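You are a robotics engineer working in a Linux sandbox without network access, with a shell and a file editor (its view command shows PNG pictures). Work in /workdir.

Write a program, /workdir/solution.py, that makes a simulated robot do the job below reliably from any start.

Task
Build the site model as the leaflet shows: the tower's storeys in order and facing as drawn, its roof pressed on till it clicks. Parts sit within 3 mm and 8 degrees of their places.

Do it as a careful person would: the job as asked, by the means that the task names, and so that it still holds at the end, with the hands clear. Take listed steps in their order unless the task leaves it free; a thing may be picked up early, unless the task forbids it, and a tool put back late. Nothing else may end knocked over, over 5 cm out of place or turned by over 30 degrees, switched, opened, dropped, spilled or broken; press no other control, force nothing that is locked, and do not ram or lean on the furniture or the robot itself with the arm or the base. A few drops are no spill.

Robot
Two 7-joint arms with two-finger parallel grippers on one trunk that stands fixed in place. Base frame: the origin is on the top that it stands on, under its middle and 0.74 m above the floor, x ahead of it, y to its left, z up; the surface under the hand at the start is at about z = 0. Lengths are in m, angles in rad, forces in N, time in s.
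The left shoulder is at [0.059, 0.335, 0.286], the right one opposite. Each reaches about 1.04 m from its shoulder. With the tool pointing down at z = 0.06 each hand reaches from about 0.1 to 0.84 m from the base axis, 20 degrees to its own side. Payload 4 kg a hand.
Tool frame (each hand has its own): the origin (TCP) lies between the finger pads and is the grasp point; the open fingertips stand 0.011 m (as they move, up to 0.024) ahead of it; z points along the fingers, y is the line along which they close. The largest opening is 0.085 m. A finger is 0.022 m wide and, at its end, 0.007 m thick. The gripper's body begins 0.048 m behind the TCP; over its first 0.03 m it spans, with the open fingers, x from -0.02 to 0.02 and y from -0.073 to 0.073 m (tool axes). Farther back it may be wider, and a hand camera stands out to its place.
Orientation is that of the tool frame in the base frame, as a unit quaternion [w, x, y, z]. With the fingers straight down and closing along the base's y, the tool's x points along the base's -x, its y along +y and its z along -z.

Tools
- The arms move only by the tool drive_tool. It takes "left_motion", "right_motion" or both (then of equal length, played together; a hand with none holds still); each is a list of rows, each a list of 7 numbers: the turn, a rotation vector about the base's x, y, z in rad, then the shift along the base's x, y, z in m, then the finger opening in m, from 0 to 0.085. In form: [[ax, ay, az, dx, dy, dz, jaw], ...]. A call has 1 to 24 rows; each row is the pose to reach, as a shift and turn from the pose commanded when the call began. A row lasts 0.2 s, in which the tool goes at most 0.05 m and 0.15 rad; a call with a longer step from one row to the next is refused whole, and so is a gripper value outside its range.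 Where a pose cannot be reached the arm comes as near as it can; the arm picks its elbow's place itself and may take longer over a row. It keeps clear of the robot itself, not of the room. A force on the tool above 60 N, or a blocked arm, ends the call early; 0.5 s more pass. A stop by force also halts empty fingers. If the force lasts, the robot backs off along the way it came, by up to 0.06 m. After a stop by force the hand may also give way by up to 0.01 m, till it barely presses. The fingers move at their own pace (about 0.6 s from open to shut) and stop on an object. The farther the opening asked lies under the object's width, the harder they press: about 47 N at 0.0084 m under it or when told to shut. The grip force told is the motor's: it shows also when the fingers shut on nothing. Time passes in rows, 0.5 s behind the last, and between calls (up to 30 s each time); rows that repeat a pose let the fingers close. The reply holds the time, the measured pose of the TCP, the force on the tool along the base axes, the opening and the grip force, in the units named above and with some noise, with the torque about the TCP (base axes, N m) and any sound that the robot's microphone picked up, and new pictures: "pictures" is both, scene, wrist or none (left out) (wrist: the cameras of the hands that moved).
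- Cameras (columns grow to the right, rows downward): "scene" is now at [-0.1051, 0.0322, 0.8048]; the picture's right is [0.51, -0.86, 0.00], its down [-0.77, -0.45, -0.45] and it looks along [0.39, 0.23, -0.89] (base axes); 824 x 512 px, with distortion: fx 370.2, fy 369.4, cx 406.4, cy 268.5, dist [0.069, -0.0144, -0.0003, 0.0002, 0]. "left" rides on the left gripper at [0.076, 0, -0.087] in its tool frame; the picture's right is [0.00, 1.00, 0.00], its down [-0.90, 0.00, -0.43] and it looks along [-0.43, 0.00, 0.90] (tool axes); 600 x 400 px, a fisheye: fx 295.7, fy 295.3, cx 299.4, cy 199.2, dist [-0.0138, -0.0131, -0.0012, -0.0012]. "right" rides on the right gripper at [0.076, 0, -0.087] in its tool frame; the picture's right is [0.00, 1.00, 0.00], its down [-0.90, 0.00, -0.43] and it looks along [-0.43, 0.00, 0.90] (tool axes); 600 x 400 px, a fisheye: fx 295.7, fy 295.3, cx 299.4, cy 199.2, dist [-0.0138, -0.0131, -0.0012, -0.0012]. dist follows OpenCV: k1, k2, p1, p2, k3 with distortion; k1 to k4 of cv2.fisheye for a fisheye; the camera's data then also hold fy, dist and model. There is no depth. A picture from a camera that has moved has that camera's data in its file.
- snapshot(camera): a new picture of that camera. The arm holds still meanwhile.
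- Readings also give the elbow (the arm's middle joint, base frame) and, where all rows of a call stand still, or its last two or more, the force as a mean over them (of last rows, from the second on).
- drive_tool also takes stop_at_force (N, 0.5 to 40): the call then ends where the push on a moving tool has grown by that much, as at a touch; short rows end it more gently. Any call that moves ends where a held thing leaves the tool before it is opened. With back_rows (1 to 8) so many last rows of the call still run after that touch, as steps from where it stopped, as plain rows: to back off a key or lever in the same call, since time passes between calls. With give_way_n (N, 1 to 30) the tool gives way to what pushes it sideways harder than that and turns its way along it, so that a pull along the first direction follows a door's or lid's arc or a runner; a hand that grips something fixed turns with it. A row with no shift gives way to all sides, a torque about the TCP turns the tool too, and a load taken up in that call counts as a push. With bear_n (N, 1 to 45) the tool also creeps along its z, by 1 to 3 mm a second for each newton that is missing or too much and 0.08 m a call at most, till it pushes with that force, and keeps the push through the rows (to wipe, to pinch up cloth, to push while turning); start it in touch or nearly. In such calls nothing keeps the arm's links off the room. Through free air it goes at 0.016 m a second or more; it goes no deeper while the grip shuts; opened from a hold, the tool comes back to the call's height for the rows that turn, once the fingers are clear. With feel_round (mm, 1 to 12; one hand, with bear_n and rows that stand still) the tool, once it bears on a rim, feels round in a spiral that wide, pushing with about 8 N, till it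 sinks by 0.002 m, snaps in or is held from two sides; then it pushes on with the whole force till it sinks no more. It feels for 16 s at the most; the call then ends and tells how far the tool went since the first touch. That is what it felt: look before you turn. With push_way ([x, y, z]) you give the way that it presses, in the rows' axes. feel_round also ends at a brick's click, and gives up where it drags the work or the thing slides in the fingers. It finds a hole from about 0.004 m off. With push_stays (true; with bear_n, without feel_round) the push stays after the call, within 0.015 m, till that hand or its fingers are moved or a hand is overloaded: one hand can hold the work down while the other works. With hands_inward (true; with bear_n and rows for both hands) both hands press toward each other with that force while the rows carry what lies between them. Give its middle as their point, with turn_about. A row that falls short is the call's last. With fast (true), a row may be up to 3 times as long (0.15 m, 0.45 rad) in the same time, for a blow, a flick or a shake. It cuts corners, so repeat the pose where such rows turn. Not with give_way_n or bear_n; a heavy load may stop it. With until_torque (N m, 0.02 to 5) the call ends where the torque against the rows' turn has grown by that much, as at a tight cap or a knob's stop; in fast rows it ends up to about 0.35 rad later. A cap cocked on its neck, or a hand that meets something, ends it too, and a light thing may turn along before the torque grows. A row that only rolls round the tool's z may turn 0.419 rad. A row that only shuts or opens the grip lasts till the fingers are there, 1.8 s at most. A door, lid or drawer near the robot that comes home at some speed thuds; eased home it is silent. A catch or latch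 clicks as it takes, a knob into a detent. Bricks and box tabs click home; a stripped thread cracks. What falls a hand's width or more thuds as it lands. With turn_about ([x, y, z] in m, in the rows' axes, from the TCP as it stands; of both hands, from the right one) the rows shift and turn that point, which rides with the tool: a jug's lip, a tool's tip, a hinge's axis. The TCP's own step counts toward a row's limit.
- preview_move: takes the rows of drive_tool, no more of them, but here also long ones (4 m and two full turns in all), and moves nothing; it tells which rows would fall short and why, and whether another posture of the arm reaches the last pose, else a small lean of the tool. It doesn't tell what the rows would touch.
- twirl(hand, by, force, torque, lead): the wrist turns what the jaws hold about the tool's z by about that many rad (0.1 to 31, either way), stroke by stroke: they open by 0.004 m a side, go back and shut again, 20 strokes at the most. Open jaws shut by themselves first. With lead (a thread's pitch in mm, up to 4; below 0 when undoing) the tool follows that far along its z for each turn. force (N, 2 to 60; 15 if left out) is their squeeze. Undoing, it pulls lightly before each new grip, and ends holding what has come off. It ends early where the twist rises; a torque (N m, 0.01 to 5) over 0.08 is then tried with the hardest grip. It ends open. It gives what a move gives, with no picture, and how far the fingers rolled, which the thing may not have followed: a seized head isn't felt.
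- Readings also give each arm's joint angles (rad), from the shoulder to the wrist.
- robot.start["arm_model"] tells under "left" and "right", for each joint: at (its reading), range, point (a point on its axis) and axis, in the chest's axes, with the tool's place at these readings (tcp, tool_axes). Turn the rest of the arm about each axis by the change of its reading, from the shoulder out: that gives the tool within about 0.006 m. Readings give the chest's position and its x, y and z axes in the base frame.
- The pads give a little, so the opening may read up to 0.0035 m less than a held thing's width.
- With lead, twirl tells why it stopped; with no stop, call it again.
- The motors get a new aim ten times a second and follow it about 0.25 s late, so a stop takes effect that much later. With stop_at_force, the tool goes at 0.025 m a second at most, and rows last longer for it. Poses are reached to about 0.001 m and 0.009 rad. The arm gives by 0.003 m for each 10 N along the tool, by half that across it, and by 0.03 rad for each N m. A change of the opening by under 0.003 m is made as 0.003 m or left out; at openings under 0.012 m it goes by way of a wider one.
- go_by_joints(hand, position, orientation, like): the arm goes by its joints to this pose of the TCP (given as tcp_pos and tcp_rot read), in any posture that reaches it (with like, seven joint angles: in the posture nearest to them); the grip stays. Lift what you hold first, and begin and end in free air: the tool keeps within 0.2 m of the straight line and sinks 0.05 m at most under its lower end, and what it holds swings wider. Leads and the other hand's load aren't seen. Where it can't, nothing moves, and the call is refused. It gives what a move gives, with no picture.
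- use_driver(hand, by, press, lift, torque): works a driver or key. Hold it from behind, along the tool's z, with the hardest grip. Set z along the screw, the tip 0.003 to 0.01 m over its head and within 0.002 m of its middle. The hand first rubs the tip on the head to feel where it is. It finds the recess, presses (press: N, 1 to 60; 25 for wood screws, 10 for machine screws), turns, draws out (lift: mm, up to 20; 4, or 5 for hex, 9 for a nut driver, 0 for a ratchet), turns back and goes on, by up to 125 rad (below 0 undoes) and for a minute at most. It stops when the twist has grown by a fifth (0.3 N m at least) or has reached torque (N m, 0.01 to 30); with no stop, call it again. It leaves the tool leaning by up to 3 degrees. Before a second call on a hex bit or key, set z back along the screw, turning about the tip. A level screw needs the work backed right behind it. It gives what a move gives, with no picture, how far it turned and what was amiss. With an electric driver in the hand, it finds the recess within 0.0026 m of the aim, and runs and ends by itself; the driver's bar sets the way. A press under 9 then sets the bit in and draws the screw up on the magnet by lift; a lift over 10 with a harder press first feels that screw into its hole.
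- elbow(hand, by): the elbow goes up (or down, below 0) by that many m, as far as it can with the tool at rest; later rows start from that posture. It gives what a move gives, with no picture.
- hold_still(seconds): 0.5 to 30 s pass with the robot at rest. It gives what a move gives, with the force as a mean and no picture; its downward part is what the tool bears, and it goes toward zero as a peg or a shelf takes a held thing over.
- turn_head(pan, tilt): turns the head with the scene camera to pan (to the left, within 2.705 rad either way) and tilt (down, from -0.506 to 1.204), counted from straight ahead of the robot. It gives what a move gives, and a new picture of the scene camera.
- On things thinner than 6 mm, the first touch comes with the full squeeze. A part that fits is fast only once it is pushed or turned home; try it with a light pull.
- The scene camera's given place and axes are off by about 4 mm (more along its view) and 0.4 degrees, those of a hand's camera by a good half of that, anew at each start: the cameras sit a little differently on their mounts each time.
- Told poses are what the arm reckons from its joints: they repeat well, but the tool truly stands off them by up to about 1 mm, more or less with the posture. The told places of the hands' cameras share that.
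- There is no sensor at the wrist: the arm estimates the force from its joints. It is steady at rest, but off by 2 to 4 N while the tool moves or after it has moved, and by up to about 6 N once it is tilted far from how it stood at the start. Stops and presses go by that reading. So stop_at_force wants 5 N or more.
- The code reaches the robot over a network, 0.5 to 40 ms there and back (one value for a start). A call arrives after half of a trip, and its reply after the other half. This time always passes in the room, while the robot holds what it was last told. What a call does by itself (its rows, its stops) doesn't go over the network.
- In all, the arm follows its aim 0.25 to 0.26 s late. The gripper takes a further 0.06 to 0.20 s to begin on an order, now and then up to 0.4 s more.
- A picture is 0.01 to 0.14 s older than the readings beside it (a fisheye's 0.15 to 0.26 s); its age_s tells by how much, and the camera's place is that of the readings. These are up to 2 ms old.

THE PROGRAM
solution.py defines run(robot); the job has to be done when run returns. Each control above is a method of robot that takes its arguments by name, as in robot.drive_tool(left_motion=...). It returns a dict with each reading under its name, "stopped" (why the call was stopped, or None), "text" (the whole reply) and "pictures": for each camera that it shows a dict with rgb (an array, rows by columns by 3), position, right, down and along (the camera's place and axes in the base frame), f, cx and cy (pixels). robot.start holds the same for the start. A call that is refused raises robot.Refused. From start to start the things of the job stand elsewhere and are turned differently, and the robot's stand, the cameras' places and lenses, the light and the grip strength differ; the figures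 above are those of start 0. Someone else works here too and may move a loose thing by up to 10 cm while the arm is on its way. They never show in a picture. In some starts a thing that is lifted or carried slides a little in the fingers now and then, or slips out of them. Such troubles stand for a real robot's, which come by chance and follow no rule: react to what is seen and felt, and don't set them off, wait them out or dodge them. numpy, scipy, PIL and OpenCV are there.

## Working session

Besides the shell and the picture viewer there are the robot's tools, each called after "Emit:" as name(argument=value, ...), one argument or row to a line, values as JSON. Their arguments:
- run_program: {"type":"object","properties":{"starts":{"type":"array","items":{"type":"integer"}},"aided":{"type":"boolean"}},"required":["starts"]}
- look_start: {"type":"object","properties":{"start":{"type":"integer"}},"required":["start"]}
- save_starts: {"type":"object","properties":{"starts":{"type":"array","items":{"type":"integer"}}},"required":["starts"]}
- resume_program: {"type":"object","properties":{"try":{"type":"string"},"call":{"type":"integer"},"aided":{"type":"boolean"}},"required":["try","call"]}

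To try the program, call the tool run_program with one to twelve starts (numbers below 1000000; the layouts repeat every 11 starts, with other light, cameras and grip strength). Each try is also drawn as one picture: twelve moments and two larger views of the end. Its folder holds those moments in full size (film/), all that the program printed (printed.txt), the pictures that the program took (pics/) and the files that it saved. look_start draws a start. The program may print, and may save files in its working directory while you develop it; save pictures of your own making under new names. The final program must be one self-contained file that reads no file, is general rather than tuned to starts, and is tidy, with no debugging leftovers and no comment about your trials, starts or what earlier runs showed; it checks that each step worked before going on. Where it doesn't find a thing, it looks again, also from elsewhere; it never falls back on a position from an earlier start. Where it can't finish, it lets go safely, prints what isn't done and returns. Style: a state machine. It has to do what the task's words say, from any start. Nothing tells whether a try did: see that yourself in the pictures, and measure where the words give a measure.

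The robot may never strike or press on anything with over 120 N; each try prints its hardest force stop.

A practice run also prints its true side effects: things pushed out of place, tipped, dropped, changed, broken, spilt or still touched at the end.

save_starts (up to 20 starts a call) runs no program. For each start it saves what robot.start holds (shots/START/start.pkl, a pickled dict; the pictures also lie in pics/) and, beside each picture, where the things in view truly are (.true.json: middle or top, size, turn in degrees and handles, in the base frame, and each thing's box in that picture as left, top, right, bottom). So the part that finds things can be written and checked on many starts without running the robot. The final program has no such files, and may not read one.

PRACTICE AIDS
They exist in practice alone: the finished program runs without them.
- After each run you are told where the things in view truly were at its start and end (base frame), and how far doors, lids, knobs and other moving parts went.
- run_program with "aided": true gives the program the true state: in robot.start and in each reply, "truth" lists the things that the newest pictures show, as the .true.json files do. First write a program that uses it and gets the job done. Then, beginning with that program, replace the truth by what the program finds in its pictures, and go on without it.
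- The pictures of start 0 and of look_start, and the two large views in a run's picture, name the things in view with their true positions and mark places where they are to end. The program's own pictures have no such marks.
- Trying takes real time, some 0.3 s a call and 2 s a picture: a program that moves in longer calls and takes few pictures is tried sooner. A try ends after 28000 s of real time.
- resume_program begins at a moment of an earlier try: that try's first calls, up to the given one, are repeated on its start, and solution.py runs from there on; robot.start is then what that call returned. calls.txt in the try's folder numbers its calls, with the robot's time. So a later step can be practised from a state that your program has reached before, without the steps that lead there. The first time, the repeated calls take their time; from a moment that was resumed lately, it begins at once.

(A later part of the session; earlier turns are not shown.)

```bash
cd /workdir; grep -n "" runs/045_start403/debug.txt | sed -n '/FORCED/,$p' | cut -c1-220 | head -90; grep -n "" runs/045_start403/calls.txt | sed -n '150,215p' | cut -c1-140
```

```text
47:FORCED SLIP of green at [230. 399.  79.]
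48:carry_over: forced
49:    elbow [1.4 1.1 0.4] -> [1.3 1.1 0.2] tool [ 0.2  0.   0.1 -0.1  0.1  0. ] F [-1.4, -0.5, 0.2] 
50:[187.7] recover (cpu 1.0) lacking []
51:[198.2] choose (cpu 4.5) >>> green right cost 1.5 w24 tilt 22 direct at [ 39. 204.  25.] up 1.00
52:    elbow [ 1.   0.8 -0.4] -> [ 1.1  0.7 -0.2] tool [ 0.1 -0.9 -0.4  0.   0.   0. ] F [-0.3, -0.5, 2.1] 
53:[198.2] reach (cpu 0.6) m0.95 c0.60 q [ 1.6  0.6  0.2  1.8 -0.9  0.6 -1.6]
54:    #30 confirm True [ 0.28  0.51  0.85  0.24  0.13 -0.02] m0.75 c0.49
55:[211.6] grip (cpu 0.2) opening 23.3 force 23
56:[218.1] carry_over (cpu 0.5)  q [ 1.4  1.   0.3  1.  -0.6  0.9 -2.3]
57:    ERR [0.31 0.01]
58:    feel 6: True [-0.02  0.26  0.34  0.01 -0.17  0.22] F [0.3, -0.7, 2.1]
59:    #33 in place green: True off [-0.19  0.02 -0.12  1.85  1.43  0.13] m0.87 s27
60:[233.7] choose (cpu 4.5) >>> green right cost 1.4 w24 tilt 29 direct at [124. 269.  25.] up 1.00
61:[233.7] reach (cpu 1.6) m0.91 c0.66 q [ 1.1  0.8 -0.2  1.6 -0.5  0.6 -1.6]
62:    #35 confirm True [-0.06  0.    0.7   0.23 -0.03 -0.68] m0.79 c0.58
63:[242.5] grip (cpu 0.2) opening 23.5 force 27
64:[249.7] carry_over (cpu 0.1)  q [ 1.3  0.8  0.2  1.4 -0.6  0.5 -2.3]
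65:    ERR [0.55 0.23]
66:    feel 6: True [ 0.11  0.67 -0.13 -0.01 -0.23 -0.19] F [-0.4, -1.4, 2.6]
67:    #38 in place green: True off [ 0.06 -0.02 -0.21  1.19  0.25 -0.03] m0.78 s26
68:[262.4] choose (cpu 4.7) 
69:[262.4] examine (cpu 5.7) green [178. 410.  18.] up -0.64 m0.78
70:[272.2] choose (cpu 4.2) >>> green right cost 12.3 w6 tilt -104 STAGE [0.36 0.06 0.02] at [178. 410.  18.] up -0.64
71:      ~ right hand out of reach, approached as far as the arm can: row 4 (row 4: the arm would meet the robot's body; short by 0.008 m and 0.035 rad)
72:[272.2] reach (cpu 3.7) m0.71 c0.33 q [ 1.2  0.9 -0.1  1.2 -0.4  0.6 -1.6]
73:[283.2] choose (cpu 5.0) >>> green right cost 12.1 w6 tilt -97 STAGE [0.36 0.06 0.02] at [175. 412.  16.] up -0.40
74:the green part is not where it was
75:[283.2] reach (cpu 1.9) m0.71 c0.33 q [ 1.3  1.2 -0.1  0.5 -0.2  1.3 -1.9]
76:[294.4] choose (cpu 0.0) 
77:[294.4] search (cpu 2.4) lacking []
78:[306.1] choose (cpu 4.9) 
79:    elbow [ 0.9  1.3 -0.9] -> [ 1.   1.2 -0.4] tool [-0.3 -0.1  0.   0.   0.   0. ] F [1.2, 0.3, 0.5] 
80:[306.1] examine (cpu 4.9) 
81:[322.6] choose (cpu 0.0) 
82:    elbow [1.5 0.8 0.4] -> [1.3 0.8 0.1] tool [ 0.1  0.1  0.2  0.1 -0.1  0. ] F [-0.3, -1.7, 1.5] 
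83:[322.6] search (cpu 2.3) lacking []
84:[337.7] choose (cpu 5.2) 
85:    elbow [ 1.   1.3 -0.9] -> [ 1.1  1.2 -0.2] tool [-0.3  0.1  0.1  0.   0.   0. ] F [2.1, 1.5, -0.1] 
86:[337.7] examine (cpu 2.6) green [177. 411.  18.] up -0.66 m0.47
87:[357.2] choose (cpu 5.8) >>> green right cost 12.3 w6 tilt 97 STAGE [0.36 0.06 0.02] at [177. 411.  18.] up -0.66
88:[357.2] reach (cpu 4.2) m0.73 c0.41 q [ 1.1  1.1 -0.3  0.9 -0.3  1.   1.5]
89:    #54 confirm True [-0.39  0.31 -0.13  0.22  0.32  0.1 ] m0.65 c0.28
90:grip: the fingers did not close on the part
91:    elbow [ 1.1  1.1 -0.4] -> [ 1.1  1.1 -0.2] tool [-0.1  0.7  0.8  0.   0.   0. ] F [-1.0, -0.8, -0.1] 
92:[375.0] recover (cpu 0.5) lacking []
93:[380.6] choose (cpu 5.8) >>> green right cost 12.7 w6 tilt -104 STAGE [0.36 0.06 0.02] at [176. 411.  19.] up -0.68
94:[380.6] reach (cpu 3.7) m0.61 c0.32 q [ 1.5  0.9  0.4  1.3 -1.1  0.7 -1.1]
95:    #57 confirm False [ 0.18  0.24  0.07  0.02 -0.02  0.  ] m0.28 c0.80
96:grip: the part is not between the fingers
97:    elbow [1.4 1.  0.4] -> [1.4 1.  0.2] tool [0.4 0.2 0.2 0.  0.  0. ] F [0.9, 0.0, 1.1] 
98:[400.3] recover (cpu 1.1) lacking []
99:[410.7] choose (cpu 5.8) >>> green left cost 13.9 w6 tilt 97 STAGE [0.36 0.06 0.02] at [178. 411.  18.] up -0.68
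100:[410.7] reach (cpu 2.6) m0.65 c0.34 q [-0.2  0.6  0.3  2.2  0.   1.  -2.4]
101:    #60 confirm True [-0.56 -0.22 -0.16 -0.81  0.35 -1.77] m0.62 c0.15
102:grip: the fingers did not close on the part
103:[436.6] recover (cpu 0.3) lacking []
104:[440.9] choose (cpu 4.5) >>> green left cost 12.8 w6 tilt -97 STAGE [0.35 0.09 0.02] at [177. 414.  20.] up -0.67
105:the green part is not where it was
106:[440.9] reach (cpu 2.3) m0.62 c0.00 q [-0.8  0.7 -0.5  2.2  0.4  1.1  0.3]
107:[452.1] choose (cpu 0.0) 
108:    elbow [-0.8  0.7 -0.5] -> [-0.7  0.7 -0.3] tool [0.  0.  0.3 0.  0.  0. ] F [1.5, 3.0, -1.1] 
109:[452.1] search (cpu 5.3) lacking []
110:[466.9] choose (cpu 5.7) 
111:    elbow [-1.8  0.7 -0.6] -> [-1.6  0.6 -0.4] tool [-0.1  0.4 -0.1  0.   0.   0. ] F [-0.3, 0.7, 1.2] 
112:[466.9] examine (cpu 1.8) green [178. 414.  18.] up -0.64 m0.77
113:[482.5] choose (cpu 6.0) >>> green left cost 13.4 w6 tilt -112 STAGE [0.35 0.09 0.02] at [178. 414.  18.] up -0.64
114:the green part is not where it was
115:[482.5] reach (cpu 4.0) m0.77 c0.33 q [-0.9  0.7 -0.1  2.1  0.   1.1  0.9]
116:[493.0] choose (cpu 0.0) 
117:    elbow [-0.9  0.3 -0.4] -> [-0.9  0.3 -0.4] tool [-0.3  0.3 -0.1 -0.2  0.   0.2] F [-3.2, 0.3, 0.1] 
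118:    elbow [-0.9  0.2 -0.7] -> [-0.9  0.2 -0.7] tool [0.  0.  0.1 0.  0.  0. ] F [-1.4, 1.0, 0.1] 
119:[493.0] search (cpu 3.2) lacking []
120:[508.2] choose (cpu 4.8) 
121:    elbow [-1.3  0.4 -0.4] -> [-1.   0.4  0. ] tool [ 1.1  0.   0.4 -0.   0.1 -0.2] F [0.8, 0.7, 1.3] 
122:[508.2] examine (cpu 6.0) 
123:[522.7] choose (cpu 0.0) 
124:    elbow [-0.4  0.5  0.6] -> [-0.5  0.5  0.5] tool [-0.1  0.7 -0.3  0.   0.   0. ] F [-1.4, -1.2, -0.6] 
125:[522.7] search (cpu 5.7) lacking []
126:[543.1] choose (cpu 5.5) 
127:    elbow [-0.2  0.2  0.9] -> [-0.2  0.2  0.9] tool [ 0.   0.   0.  -0.  -0.  -0.1] F [-1.4, 1.0, -1.1] 
128:    elbow [-0.3  0.3  0.5] -> [-0.3  0.3  0.5] tool [ 0.   0.4  0.2 -0.  -0.1  0.2] F [-0.3, 1.0, -1.5] 
129:[543.1] examine (cpu 7.5) 
130:[561.0] choose (cpu 0.0) 
131:    elbow [-0.4  0.1  0.7] -> [-0.4  0.1  0.7] tool [ 0.1  0.  -0.1  0.   0.   0. ] F [-0.3, -1.1, -2.8] 
132:    elbow [ 0.9  0.4 -0.4] -> [ 0.9  0.4 -0.4] tool [-0.1  0.1  0.1  0.   0.   0. ] F [-2.0, -1.6, 0.4] 
133:    elbow [ 0.8  0.6 -0.4] -> [ 0.9  0.6 -0.2] tool [-0.2 -0.2  0.5  0.   0.   0. ] F [-2.2, 0.1, -0.2] 
134:[561.0] search (cpu 9.0) lacking []
135:[611.5] choose (cpu 4.9) >>> green left cost 7.3 w24 tilt 22 direct at [186. 409.  24.] up 1.00
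136:the green part is not where it was
150:150 302.4 s drive_tool
151:151 302.4 s snapshot
152:152 306.1 s drive_tool
153:153 306.1 s snapshot
154:154 314.7 s elbow
155:155 318.5 s drive_tool
156:156 321.6 s drive_tool
157:157 321.6 s snapshot
158:158 322.6 s drive_tool
159:159 322.6 s snapshot
160:160 329.8 s drive_tool
161:161 329.8 s snapshot
162:162 331.4 s elbow
163:163 334.1 s drive_tool
164:164 334.1 s snapshot
165:165 337.7 s drive_tool
166:166 337.7 s snapshot
167:167 346.7 s elbow
168:168 349.2 s drive_tool
169:169 351.3 s drive_tool
170:170 351.3 s snapshot
171:171 354.7 s drive_tool
172:172 357.2 s drive_tool
173:173 357.2 s snapshot
174:174 366.0 s drive_tool
175:175 366.0 s snapshot
176:176 371.2 s drive_tool
177:177 373.5 s drive_tool
178:178 373.6 s snapshot
179:179 375.0 s drive_tool
180:180 376.1 s drive_tool
181:181 377.8 s drive_tool
182:182 379.0 s elbow
183:183 380.6 s drive_tool
184:184 380.6 s snapshot
185:185 390.1 s drive_tool
186:186 393.5 s drive_tool
187:187 393.5 s snapshot
188:188 398.0 s drive_tool
189:189 400.3 s drive_tool
190:190 400.3 s snapshot
191:191 402.2 s drive_tool
192:192 403.4 s elbow
193:193 407.4 s drive_tool
194:194 410.7 s drive_tool
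195:195 410.7 s snapshot
196:196 420.7 s drive_tool
197:197 424.3 s drive_tool
198:198 427.1 s drive_tool
199:199 429.6 s drive_tool
200:200 429.6 s snapshot
201:201 432.9 s drive_tool
202:202 435.1 s drive_tool
203:203 435.2 s snapshot
204:204 436.6 s drive_tool
205:205 437.7 s drive_tool
206:206 439.4 s drive_tool
207:207 440.9 s drive_tool
208:208 440.9 s snapshot
209:209 449.0 s drive_tool
210:210 452.1 s drive_tool
211:211 452.2 s snapshot
212:212 455.4 s elbow
213:213 458.4 s drive_tool
214:214 458.4 s snapshot
215:215 463.4 s drive_tool
```

```bash
cd /workdir; ls runs/045_start403/pics | grep png | tr '\n' ' '; python3 - <<'E'
import cv2,numpy as np,glob
d='runs/045_start403'; ims=[]
for n in ['125','130','133','176','179','181']:
    f=glob.glob(f'{d}/pics/{n}_*.png')[0]; im=cv2.imread(f)
    im=np.clip(255*(im/np.percentile(im,99)).clip(0,1)**0.75,0,255).astype('u1')
    cv2.putText(im,n,(3,15),0,.55,(0,255,255),2); ims.append(im)
cv2.imwrite('v/a.png',np.vstack([np.hstack(ims[k:k+3]) for k in range(0,len(ims),3)]))
E
```

```text
000_left.png 000_right.png 000_scene.png 011_left.png 013_left.png 017_left.png 020_left.png 022_left.png 025_left.png 028_left.png 032_left.png 035_left.png 038_left.png 044_left.png 046_left.png 052_left.png 055_left.png 058_left.png 066_left.png 068_left.png 074_left.png 082_right.png 084_right.png 087_right.png 090_right.png 094_right.png 098_right.png 101_right.png 106_right.png 109_right.png 112_right.png 125_right.png 130_right.png 133_right.png 139_right.png 141_right.png 148_right.png 150_right.png 154_right.png 158_right.png 160_right.png 167_right.png 169_right.png 171_right.png 174_right.png 176_right.png 179_right.png 181_right.png 183_right.png 188_right.png 190_right.png 192_right.png 195_right.png 198_right.png 202_right.png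 206_right.png 208_right.png 211_right.png 218_right.png 221_right.png 225_right.png 230_right.png 236_left.png 239_left.png 244_left.png 248_left.png 251_left.png 253_left.png 255_left.png 258_left.png 262_left.png 264_left.png 269_left.png 272_left.png 275_left.png 277_left.png 281_left.png 283_left.png 286_left.png 292_left.png 294_left.png 296_left.png 298_left.png 301_left.png 306_left.png 308_left.png 311_left.png 316_left.png 318_left.png 322_left.png 324_left.png 326_left.png 330_left.png 335_left.png 337_left.png 339_left.png 341_left.png 344_left.png 349_left.png 352_left.png 354_left.png 356_left.png 359_left.png 364_left.png 366_left.png 368_left.png 370_left.png 373_left.png 377_left.png 380_left.png 
```

View /workdir/v/a.png

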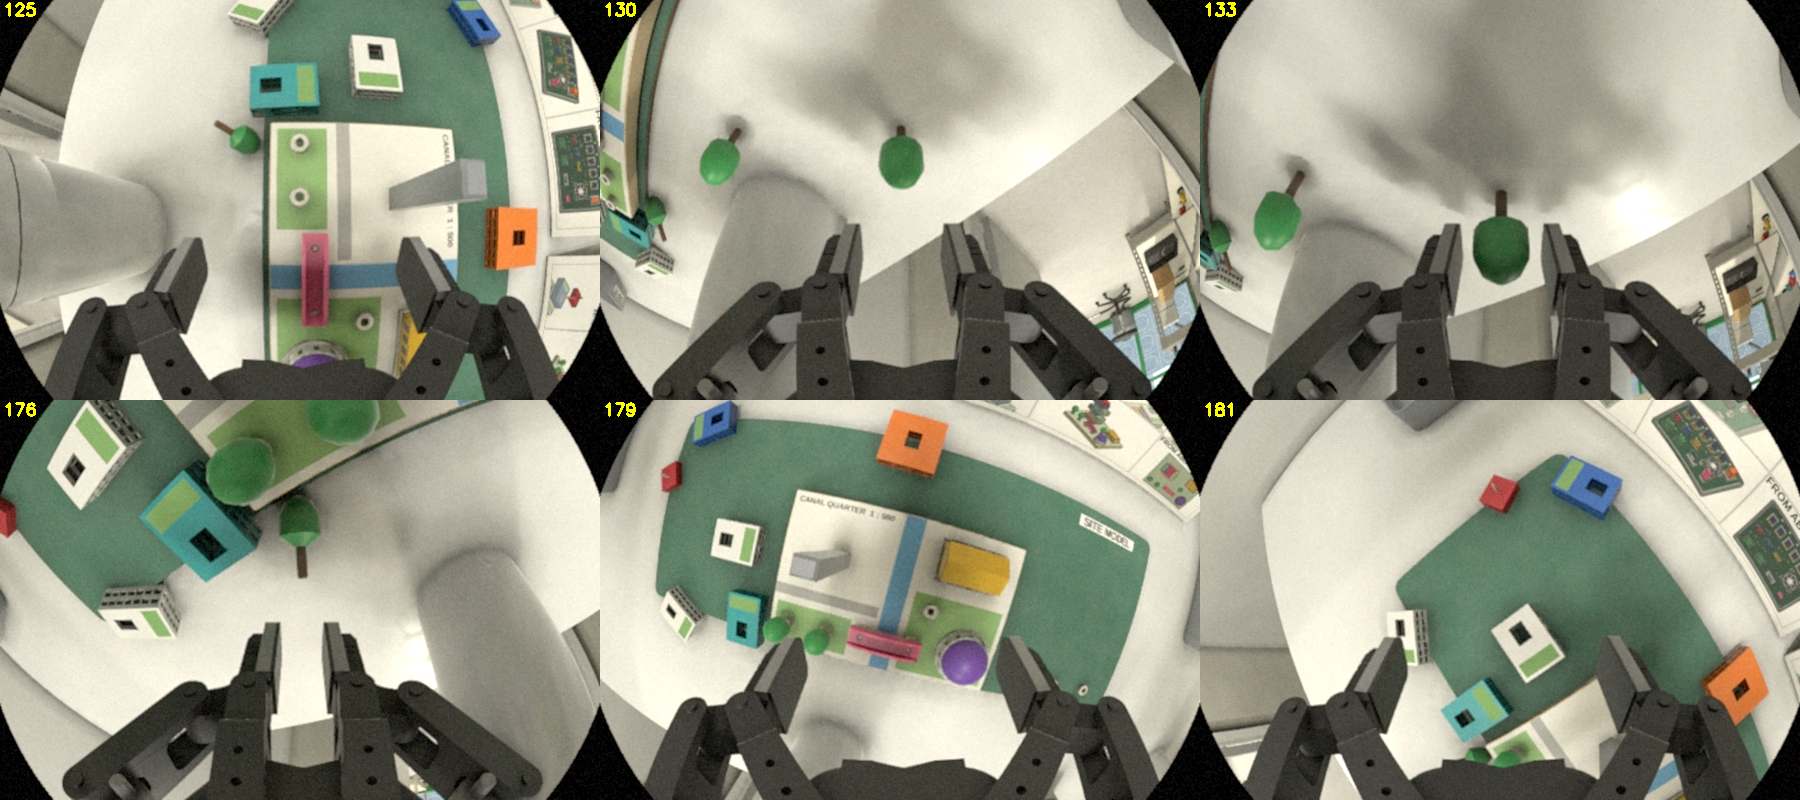

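```bash
cd /workdir; cat dev/lg.py; cat src/z_debug.py; cat src/j_drive.py
```

```text
exec(open('/workdir/dev/dv.py').read())
K=make_kinds(); PS=plate_shape()
def load(n):
    d=glob.glob('/workdir/runs/%03d_*'%n)[0]; L=pickle.load(open(d+'/log.pkl','rb'))
    return L
def view(e):
    p=dict(e['pic']); p['rgb']=cv2.imdecode(p['jpg'],1)
    return View(p,e['mount'],(hand_shape(min(e['opening'],WIDEST)),e['tool']))
def cur(e):
    t=[t for t in e['things'] if t[4]]
    return t[0] if t else None
def lst(L):
    print(' '.join('%d:%s/%s'%(i,e['state'],cur(e)[0][:4] if cur(e) else '') for i,e in enumerate(L)))
def full(e,label='',draw=True,gain=1.0):
    v=view(e); im=np.clip(v.rgb*255*gain,0,255).astype(np.uint8).copy()
    t=cur(e)
    if t and draw:
        for p in v.project(Outline(v,K[t[0]].shape,t[1]).points): cv2.circle(im,(int(p[0]),int(p[1])),0,(255,0,255),-1)
    cv2.putText(im,label+' '+e['state'],(3,13),0,0.5,(255,255,0),1); return im
def zoom(e,size=400,pad=30,draw=True,label=''):
    v=view(e); t=cur(e); P=Outline(v,K[t[0]].shape,t[1]).points
    if len(P)<3: P=carry(t[1],K[t[0]].shape.corners)
    if draw: return overlay(v,P,size,pad=pad,text=label+' '+e['state'])
    u=v.project(P); lo=u.min(0)-pad; hi=u.max(0)+pad; c=(lo+hi)/2; z=size/(hi-lo).max()
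    im=cv2.warpAffine(v.rgb,np.array([[z,0,size/2-z*c[0]],[0,z,size/2-z*c[1]]]),(size,size),flags=cv2.INTER_CUBIC)
    im=np.clip(im*255*min(2.2,0.95/max(0.2,np.percentile(im,98))),0,255).astype(np.uint8); cv2.putText(im,label+' '+e['state'],(3,13),0,0.45,(255,255,0),1); return im
def crop(v,P,size=400,pad=10,pts=None,text=''):
    u=v.project(P); lo=u.min(0)-pad; hi=u.max(0)+pad; c=(lo+hi)/2; z=size/(hi-lo).max()
    M=np.array([[z,0,size/2-z*c[0]],[0,z,size/2-z*c[1]]])
    im=cv2.warpAffine(v.rgb,M,(size,size),flags=cv2.INTER_CUBIC)
    im=np.clip(255*np.clip(im*min(3,0.95/max(0.2,np.percentile(im,98))),0,1)**0.7,0,255).astype(np.uint8)
    if pts is not None and len(pts):
        for p in v.project(pts)@M[:,:2].T+M[:,2]: cv2.circle(im,(int(p[0]*16),int(p[1]*16)),12,(0,255,255),-1,cv2.LINE_AA,4)
    cv2.putText(im,text,(3,13),0,0.45,(255,255,0),1); return im
def plate_in(v,e):
    return fit([v],PS,Estimate(e['plate'],spread((2,2,.8),(.2,.2,1))))
def load(n,s=None):
    d=glob.glob('/workdir/runs/%03d_start%s'%(n,'*' if s is None else s))[0]; return pickle.load(open(d+'/log.pkl','rb'))
def crew_at(e,s):
    st=pickle.load(open(f'/workdir/shots/{s%11}/start.pkl','rb'))
    class R: start=st
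    C=Crew(R); S=C.site; S.kinds=K
    S.bench=Bench(Estimate(e['plate'],spread(.5,.1))); S.bench.board=e['board']; S.bench.feet=e['feet']
    places=[p for st_ in S.steps for p in st_]
    for n,p,pl,h,c,cov in e['things']:
        t=Thing(K[n],Estimate(p,cov)); t.name=n; t.cur=c
        if pl: t.place=min((q for q in places if q.kind==n),key=lambda q:np.linalg.norm((e['plate']@q.pose-p)[:3,3]))
        S.things.append(t)
    def put(a,T):
        a.reading=dict(a.reading); a.reading[a.name+'_tcp_pos']=T[:3,3]; a.reading[a.name+'_tcp_rot']=np.roll(Rotation.from_matrix(T[:3,:3]).as_quat(),1); a.reading[a.name+'_joint angles']=a.chain.solve(T[None])[0][0]
    for a in C.arms:
        a.calibrated=True
        if a.name==e['arm']: put(a,e['tool']); C.arm=a
        else: put(a,C.parking(a))
    return C


# ---- development only
import pickle as _pk, time as _tm, traceback as _tb
np.set_printoptions(precision=2, suppress=True, linewidth=200)
_LOG = []
_TXT = open('debug.txt', 'w')
def print(*a): _TXT.write(' '.join(map(str, a)) + '\n'); _TXT.flush(); a[0].startswith(('The model', 'Not done', 'Traceback')) and __import__('builtins').print(*a)
_B = [None]
def _dd(a, b): return difference(a, b) * np.r_[1e3, 1e3, 1e3, 57.3, 57.3, 57.3]
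def _name(b, t): return next(n for n, k in b.site.kinds.items() if k is t.kind)
def _wrap_state(name):
    f = getattr(Builder, name)
    def g(self):
        _B[0] = self; self._state = name
        t = max(a.reading['time'] for a in self.crew.arms); c = _tm.process_time()
        try: r = f(self)
        except Exception as x:
            if not isinstance(x, Trouble): print(_tb.format_exc())
            raise
        m = self.move; o = ''
        if name == 'choose' and m and r == self.reach:
            o = '>>> %s %s cost %.1f w%d tilt %d %s at %s up %.2f' % (m.kind.colour, m.arm.name, m.cost, m.width * 1e3, np.arccos(-m.grip[2, 2]) / DEG * -np.sign(m.grip[2, 0]), 'direct' if m.place else 'STAGE %s' % m.goal[:3, 3], (self.site.middle_of(m.thing) * 1e3).round(), m.thing.estimate.pose[2, 2])
        if name == 'survey':
            o = 'mount %s' % _dd(self.arm.mount, np.eye(4))
            for th in self.site.things:
                e = th.estimate; o += '\n    %s %s yaw %d tilt %d m%.2f c%.2f' % (th.kind.colour, (carry(e.pose, th.kind.shape.middle) * 1e3).round(), np.arctan2(e.pose[1, 0], e.pose[0, 0]) / DEG, np.arccos(min(1, e.pose[2, 2])) / DEG, e.match, e.colour)
        if name == 'reach' and m: o = 'm%.2f c%.2f' % (m.thing.estimate.match, getattr(m.thing.estimate, 'colour', 9))
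        if name == 'grip': o = 'opening %.1f force %.0f' % (self.arm.opening * 1e3, self.arm.read('grip_force'))
        if self.arm and name in ('reach', 'carry_over'): o += ' q %s' % (self.arm.angles.round(1))
        if name == 'examine': o = ' '.join('%s %s up %.2f m%.2f' % (th.kind.colour, (self.site.middle_of(th) * 1e3).round(), th.estimate.pose[2, 2], th.estimate.match) for th in self.site.loose(self.site.open_places()[0][0].kind))
        if name in ('recover', 'search'): o = 'lacking %s' % [n for n in self.site.kinds if self.site.lacking(n)]
        if o or name not in ('align', 'insert', 'release', 'verify'): print('[%5.1f] %s (cpu %.1f) %s' % (t, name, _tm.process_time() - c, o))
        return r
    g.__name__ = name
    setattr(Builder, name, g)
for _n in 'find_bench survey choose examine nudge search reach grip carry_over set_down align insert release recover retreat report verify press press_home inspect put_aside give_up'.split():
    if hasattr(Builder, _n): _wrap_state(_n)
def _look2(self):
    r = self.robot.snapshot(camera=self.name); b = _B[0]; p = dict(r['pictures'][self.name]); s = b.site
    p['jpg'] = cv2.imencode('.png', p['rgb'])[1]; rgb = p.pop('rgb')
    m = b.move
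    _LOG.append(dict(state=b._state, pic=p, truth=r.get('truth'), tool=self.tool, opening=self.opening, mount=self.mount, arm=self.name, time=self.reading['time'],
                     plate=s.bench.plate.pose if s.bench else None, board=s.bench.board if s.bench else None, feet=s.bench.feet if s.bench else None,
                     things=[(_name(b, t), s.pose_of(t), t.place is not None, t.holder is not None, m is not None and t is m.thing, t.estimate.cov) for t in s.things],
                     goal=m.goal if m and m.place else None))
    return self.view(r['pictures'][self.name])
Arm.look = _look2
_play = Arm.play
def _play2(self, poses, **o):
    try: return _play(self, poses, **o)
    finally:
        t = self.reading['text']; extra = [l for l in t.split('\n') if not l.startswith(('left_', 'right_', 'time', 'chest', 'head', 'done', 'truth')) and 'joints allow' not in l and 'changed by as much as was asked' not in l]
        if extra: print('      ~', ' / '.join(extra)[:330])
Arm.play = _play2
_sh = Site.sight_held
def _sh2(self, thing, view):
    before = thing.estimate; e = _sh(self, thing, view)
    self._last = 'inhand %s m%.2f%s' % (_dd(inverse(thing.holder.tool) @ e.pose, before.pose), e.match, '' if before is thing.estimate else ' SLID')
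    if before is not thing.estimate: print('    SLID', self._last)
    return e
Site.sight_held = _sh2
_ip = Site.in_place
def _ip2(self, thing, view):
    r = _ip(self, thing, view); goal = (self.sight_plate(view) or self.bench.plate).pose @ thing.place.pose
    e = fit([view], thing.kind.shape, Estimate(goal, spread(1.2, 1.5)), self.bodies(thing)) if thing.kind.steady else self.socketed(thing, [view], goal)
    print('    #%d in place %s: %s off %s m%.2f s%d' % (len(_LOG) - 1, thing.kind.colour, r, _dd(e.pose, goal), e.match, e.support)); return r
Site.in_place = _ip2
_cf = Site.confirm
def _cf2(self, thing, view):
    k = thing.estimate; shape = thing.kind.shape; e = rated([view], shape, fit([view], shape, k.loosened(spread(0.7, 1)), self.bodies(thing)))
    r = _cf(self, thing, view); print('    #%d confirm %s %s m%.2f c%.2f' % (len(_LOG) - 1, r, _dd(e.pose, k.pose), e.match, e.colour)); return r
Site.confirm = _cf2
_fe = Arm.feel
def _fe2(self, goal, force, step=0.005):
    r = _fe(self, goal, force, step); b = _B[0]
    if b._state == 'nudge': print('    nudge %s to %s: %s F %s' % (self.name, (goal[:3, 3] * 1e3).round(), r, self.read('contact_force')))
    if b._state in ('insert', 'press', 'set_down'): print('    feel %d: %s %s F %s' % (force, r, _dd(self.tool, b.seat), self.read('contact_force')))
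    return r
Arm.feel = _fe2
_re = Arm.raise_elbow
def _re2(self):
    q, T, t = self.angles, self.tool, self.reading['time']; _re(self)
    if t != self.reading['time']: print('    elbow %s -> %s tool %s F %s' % (q[:3].round(1), self.angles[:3].round(1), _dd(self.tool, T).round(1), self.read('contact_force')), self.reading['stopped'] or '')
Arm.raise_elbow = _re2
_rt = Arm.retrace
def _rt2(self, legs): print('retrace', self.name, self.angles); _rt(self, legs); print('retraced', self.angles)
Arm.retrace = _rt2
_uw = Arm.unwind
def _uw2(self): print('unwind', self.name, self.angles); _uw(self); print('unwound', self.angles)
Arm.unwind = _uw2
_SLIPS = 0.35
_BLIND = False
_rnd = np.random.default_rng(); _dropped = {}
_follow = Arm.follow
def _follow2(self, legs, step=0.04):
    b = _B[0]
    if self.held and not self.held.kind.steady and b.move.place and b._state == 'carry_over' and step == 0.03 and _rnd.random() < _SLIPS and _dropped.get(len(b.site.open_places()), 0) < 1:
        _dropped[len(b.site.open_places())] = 1
        rows = self.rows(legs, step); rows = rows[:max(3, int(len(rows) * _rnd.uniform(0.9, 1.1)))]
        while len(rows) > 22: self.play(rows[:18]); rows = rows[18:]
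        rows = self.rows([rows[:1]], step)[:-1] + rows; w = self.jaw
        r = [[*map(float, np.roll(difference(p, self.base), 3)), float(w if k < len(rows[:24]) - 3 else min(.085, w + 0.016))] for k, p in enumerate(rows[:24])]
        self.reading = self.robot.drive_tool(**{f'{self.name}_motion': r}); self.base = self.tool; self.samples = 1
        print('FORCED SLIP of %s at %s' % (self.held.kind.colour, (b.site.middle_of(self.held) * 1e3).round()))
        self.play([self.base] * 3); raise Slipped('forced')
    return _follow(self, legs, step)
Arm.follow = _follow2
_ERR = 1.0
_tg = Builder.target
def _tg2(self, held, plate=None):
    T = _tg(self, held, plate)
    if plate is None or self.move.kind.steady or not _ERR: return T
    if not hasattr(self.move, '_e'): self.move._e = _ERR * _rnd.normal(0, (1.3, 0.4)) * MM; print('    ERR', self.move._e * 1e3)
    h = unit((carry(self.arm.tool, CAMERA) - self.arm.tool[:3, 3]) * (1, 1, 0))
    return shifted(T, self.move._e @ [h, np.cross(Z, h)])
Builder.target = _tg2
_BUILT = 8
_hunt = Site.hunt
def _hunt2(self, views):
    if _RESUMED[0] and not self.things:
        for place in [p for st in self.steps for p in st][:_BUILT]:
            t = Thing(self.kinds[place.kind], Estimate(self.bench.plate.pose @ place.pose, spread(1, 1))); t.place = place; self.things.append(t)
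    return _hunt(self, views)
Site.hunt = _hunt2
_RESUMED = [False]
_run = run
def run(robot):
    try:
        if robot.start['time'] > 5:
            global _SLIPS
            _SLIPS = 0; _RESUMED[0] = True; print('resumed', str(list(robot.start)))
            robot.start['pictures'] = {c: robot.snapshot(camera=c)['pictures'][c] for c in ('scene', 'left', 'right')}
        if _BLIND:
            for p in robot.start['pictures'].values(): p['rgb'] = np.full_like(p['rgb'], 128)
        _run(robot)
    except Exception: print(_tb.format_exc())
    finally: _pk.dump(_LOG, open('log.pkl', 'wb'))


# ------------------------------------------------------------------ driving an arm

class Trouble(Exception):
    """A step did not go as planned."""


class Slipped(Trouble):
    """The part has left the fingers."""


class HeldUp(Trouble):
    """An arm did not get to the end of its way."""


class Arm:
    """One arm with its hand and camera. Moves are given as poses of the tool in the base frame.

    The joints move in small steps, so the tool stands a little off its aim, differently after each call.
    Rows are therefore counted from base, the mean of what the last short moves have shown.
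    """

    def __init__(self, robot, name):
        self.robot, self.name, self.reading = robot, name, robot.start
        self.chain = Chain(robot.start['arm_model'][name], np.array(robot.start['chest position']))
        self.jaw = min(self.opening, WIDEST)
        self.mount, self.calibrated = np.eye(4), False
        self.held, self.shunned, self.snapped = None, [], False
        self.base, self.samples = self.tool, 1

    def read(self, what):
        return self.reading[f'{self.name}_{what}']

    @property
    def tool(self):
        return frame(self.read('tcp_pos'), Rotation.from_quat(np.roll(self.read('tcp_rot'), -1)).as_matrix())

    @property
    def angles(self):
        return np.array(self.read('joint angles'))

    @property
    def opening(self):
        return self.read('opening')

    def holds(self, width):
        """Whether the fingers press on something of about that width."""
        return -4 * MM < self.opening - width < 3 * MM and self.read('grip_force') > 5

    def off(self, pose):
        """How far the TCP is from a pose."""
        return np.linalg.norm((pose - self.tool)[:3, 3])

    def view(self, picture):
        return View(picture, self.mount, (hand_shape(min(self.opening, WIDEST)), self.tool))

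    def look(self):
        return self.view(self.robot.snapshot(camera=self.name)['pictures'][self.name])

    def play(self, poses, **options):
        """One call of drive_tool through the poses. Tells why it stopped early, if it did."""
        rows = [[*map(float, np.roll(difference(pose, self.base), 3)), float(self.jaw)] for pose in poses]
        short = self.off(poses[-1]) < 0.03
        self.reading = self.robot.drive_tool(**{f'{self.name}_motion': rows}, **options)
        stopped = self.reading['stopped']
        self.samples = min(self.samples + 1, 4) if short and not stopped and self.off(poses[-1]) < 1.5 * MM else 1
        self.base = nudged(poses[-1], difference(self.tool, poses[-1]) / self.samples)
        self.snapped |= any(sound in str(self.reading.get('heard')) for sound in ('snap', 'click'))
        if self.held and stopped and 'left the tool' in stopped:
            raise Slipped('the part slipped out of the fingers')
        return stopped

    def rows(self, legs, step):
        """The legs of a way, cut into rows no longer than step, with a pause at each corner."""
        rows, last = [], self.tool
        for leg in legs:
            leg = np.concatenate([line(a, b, step / 4) for a, b in zip([last, *leg], leg)])
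            count = len(rows)
            for pose, following in zip(leg, leg[1:]):
                change = difference(following, last)
                if np.linalg.norm(change[:3]) > step or np.linalg.norm(change[3:]) > 0.14:
                    rows.append(pose)
                    last = pose
            last = leg[-1]
            rows += [last] * (1 + (len(rows) > count))
        return rows

    def follow(self, legs, step=0.04):
        """Move through free air along the legs, each a row of poses, and come to rest."""
        rows = self.rows(legs, step) + [legs[-1][-1]]
        for k, batch in enumerate(batches(rows, 16)):
            if k:
                self.raise_elbow()
            stopped = self.play([*self.rows([batch[:1]], step)[:-1], *batch])
            miss = difference(batch[-1], self.tool)
            if stopped or np.linalg.norm(miss[:3]) > 8 * MM or np.linalg.norm(miss[3:]) > 4 * DEG:
                raise HeldUp(f'the {self.name} arm did not get through ({stopped or "it fell short"})')

    def retrace(self, legs):
        """Go back to the start of a way, from wherever on it the tool stands."""
        gaps = [np.linalg.norm((leg - self.tool) * (1, 1, 1, 4), axis=(1, 2)) for leg in legs]
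        last = np.argmin([gap.min() for gap in gaps])
        passed = [*legs[:last], legs[last][:np.argmin(gaps[last]) + 1]]
        self.follow([leg[::-1] for leg in reversed(passed)], 0.03)

    def go(self, goal, step=0.02):
        self.follow([goal[None]], step)

    def rise(self, height):
        """Straight up, as far as the arm can."""
        if height > 0:
            self.play(line(self.tool, shifted(self.tool, Z * height), 0.012))

    def feel(self, goal, force, step=0.005):
        """Move straight to the goal, but stop at a touch and ease off. Tells whether it touched."""
        way = line(self.tool, goal, max(step, self.off(goal) / 21))[1:]
        if self.play(way[-24:], stop_at_force=force):
            return True
        pressing = self.off(goal) > 2 * MM
        if pressing:
            self.play([shifted(self.tool, np.clip((self.tool - goal)[:3, 3], -6 * MM, 6 * MM))] * 2)
        return pressing

    def raise_elbow(self):
        """The elbow wanders as the arm moves: bring it back up, where the plans have it."""
        planned = self.chain.solve(self.tool[None])[0][0]
        if abs(self.angles[2]) > 0.35 and planned[1] * np.sign(self.angles[1]) > 0.12:
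            self.reading = self.robot.elbow(hand=self.name, by=0.3)
            self.base, self.samples = self.tool, 1

    def unwind(self):
        """Go up, and from there by the joints into a posture that lies well within their ranges."""
        self.rise(min(0.36 - self.tool[2, 3], 0.27))
        goal = frame(self.chain.foot + (0.3, 0, 0.45), turn(X * np.pi))
        self.reading = self.robot.go_by_joints(
            hand=self.name, position=goal[:3, 3].tolist(), like=self.chain.solve(goal[None])[0][0].tolist(),
            orientation=np.roll(Rotation.from_matrix(goal[:3, :3]).as_quat(), 1).tolist())
        self.base, self.samples = self.tool, 1

    def set_jaw(self, opening):
        self.jaw = float(np.clip(opening, 0, WIDEST))
        self.play([self.base] * 2)
```

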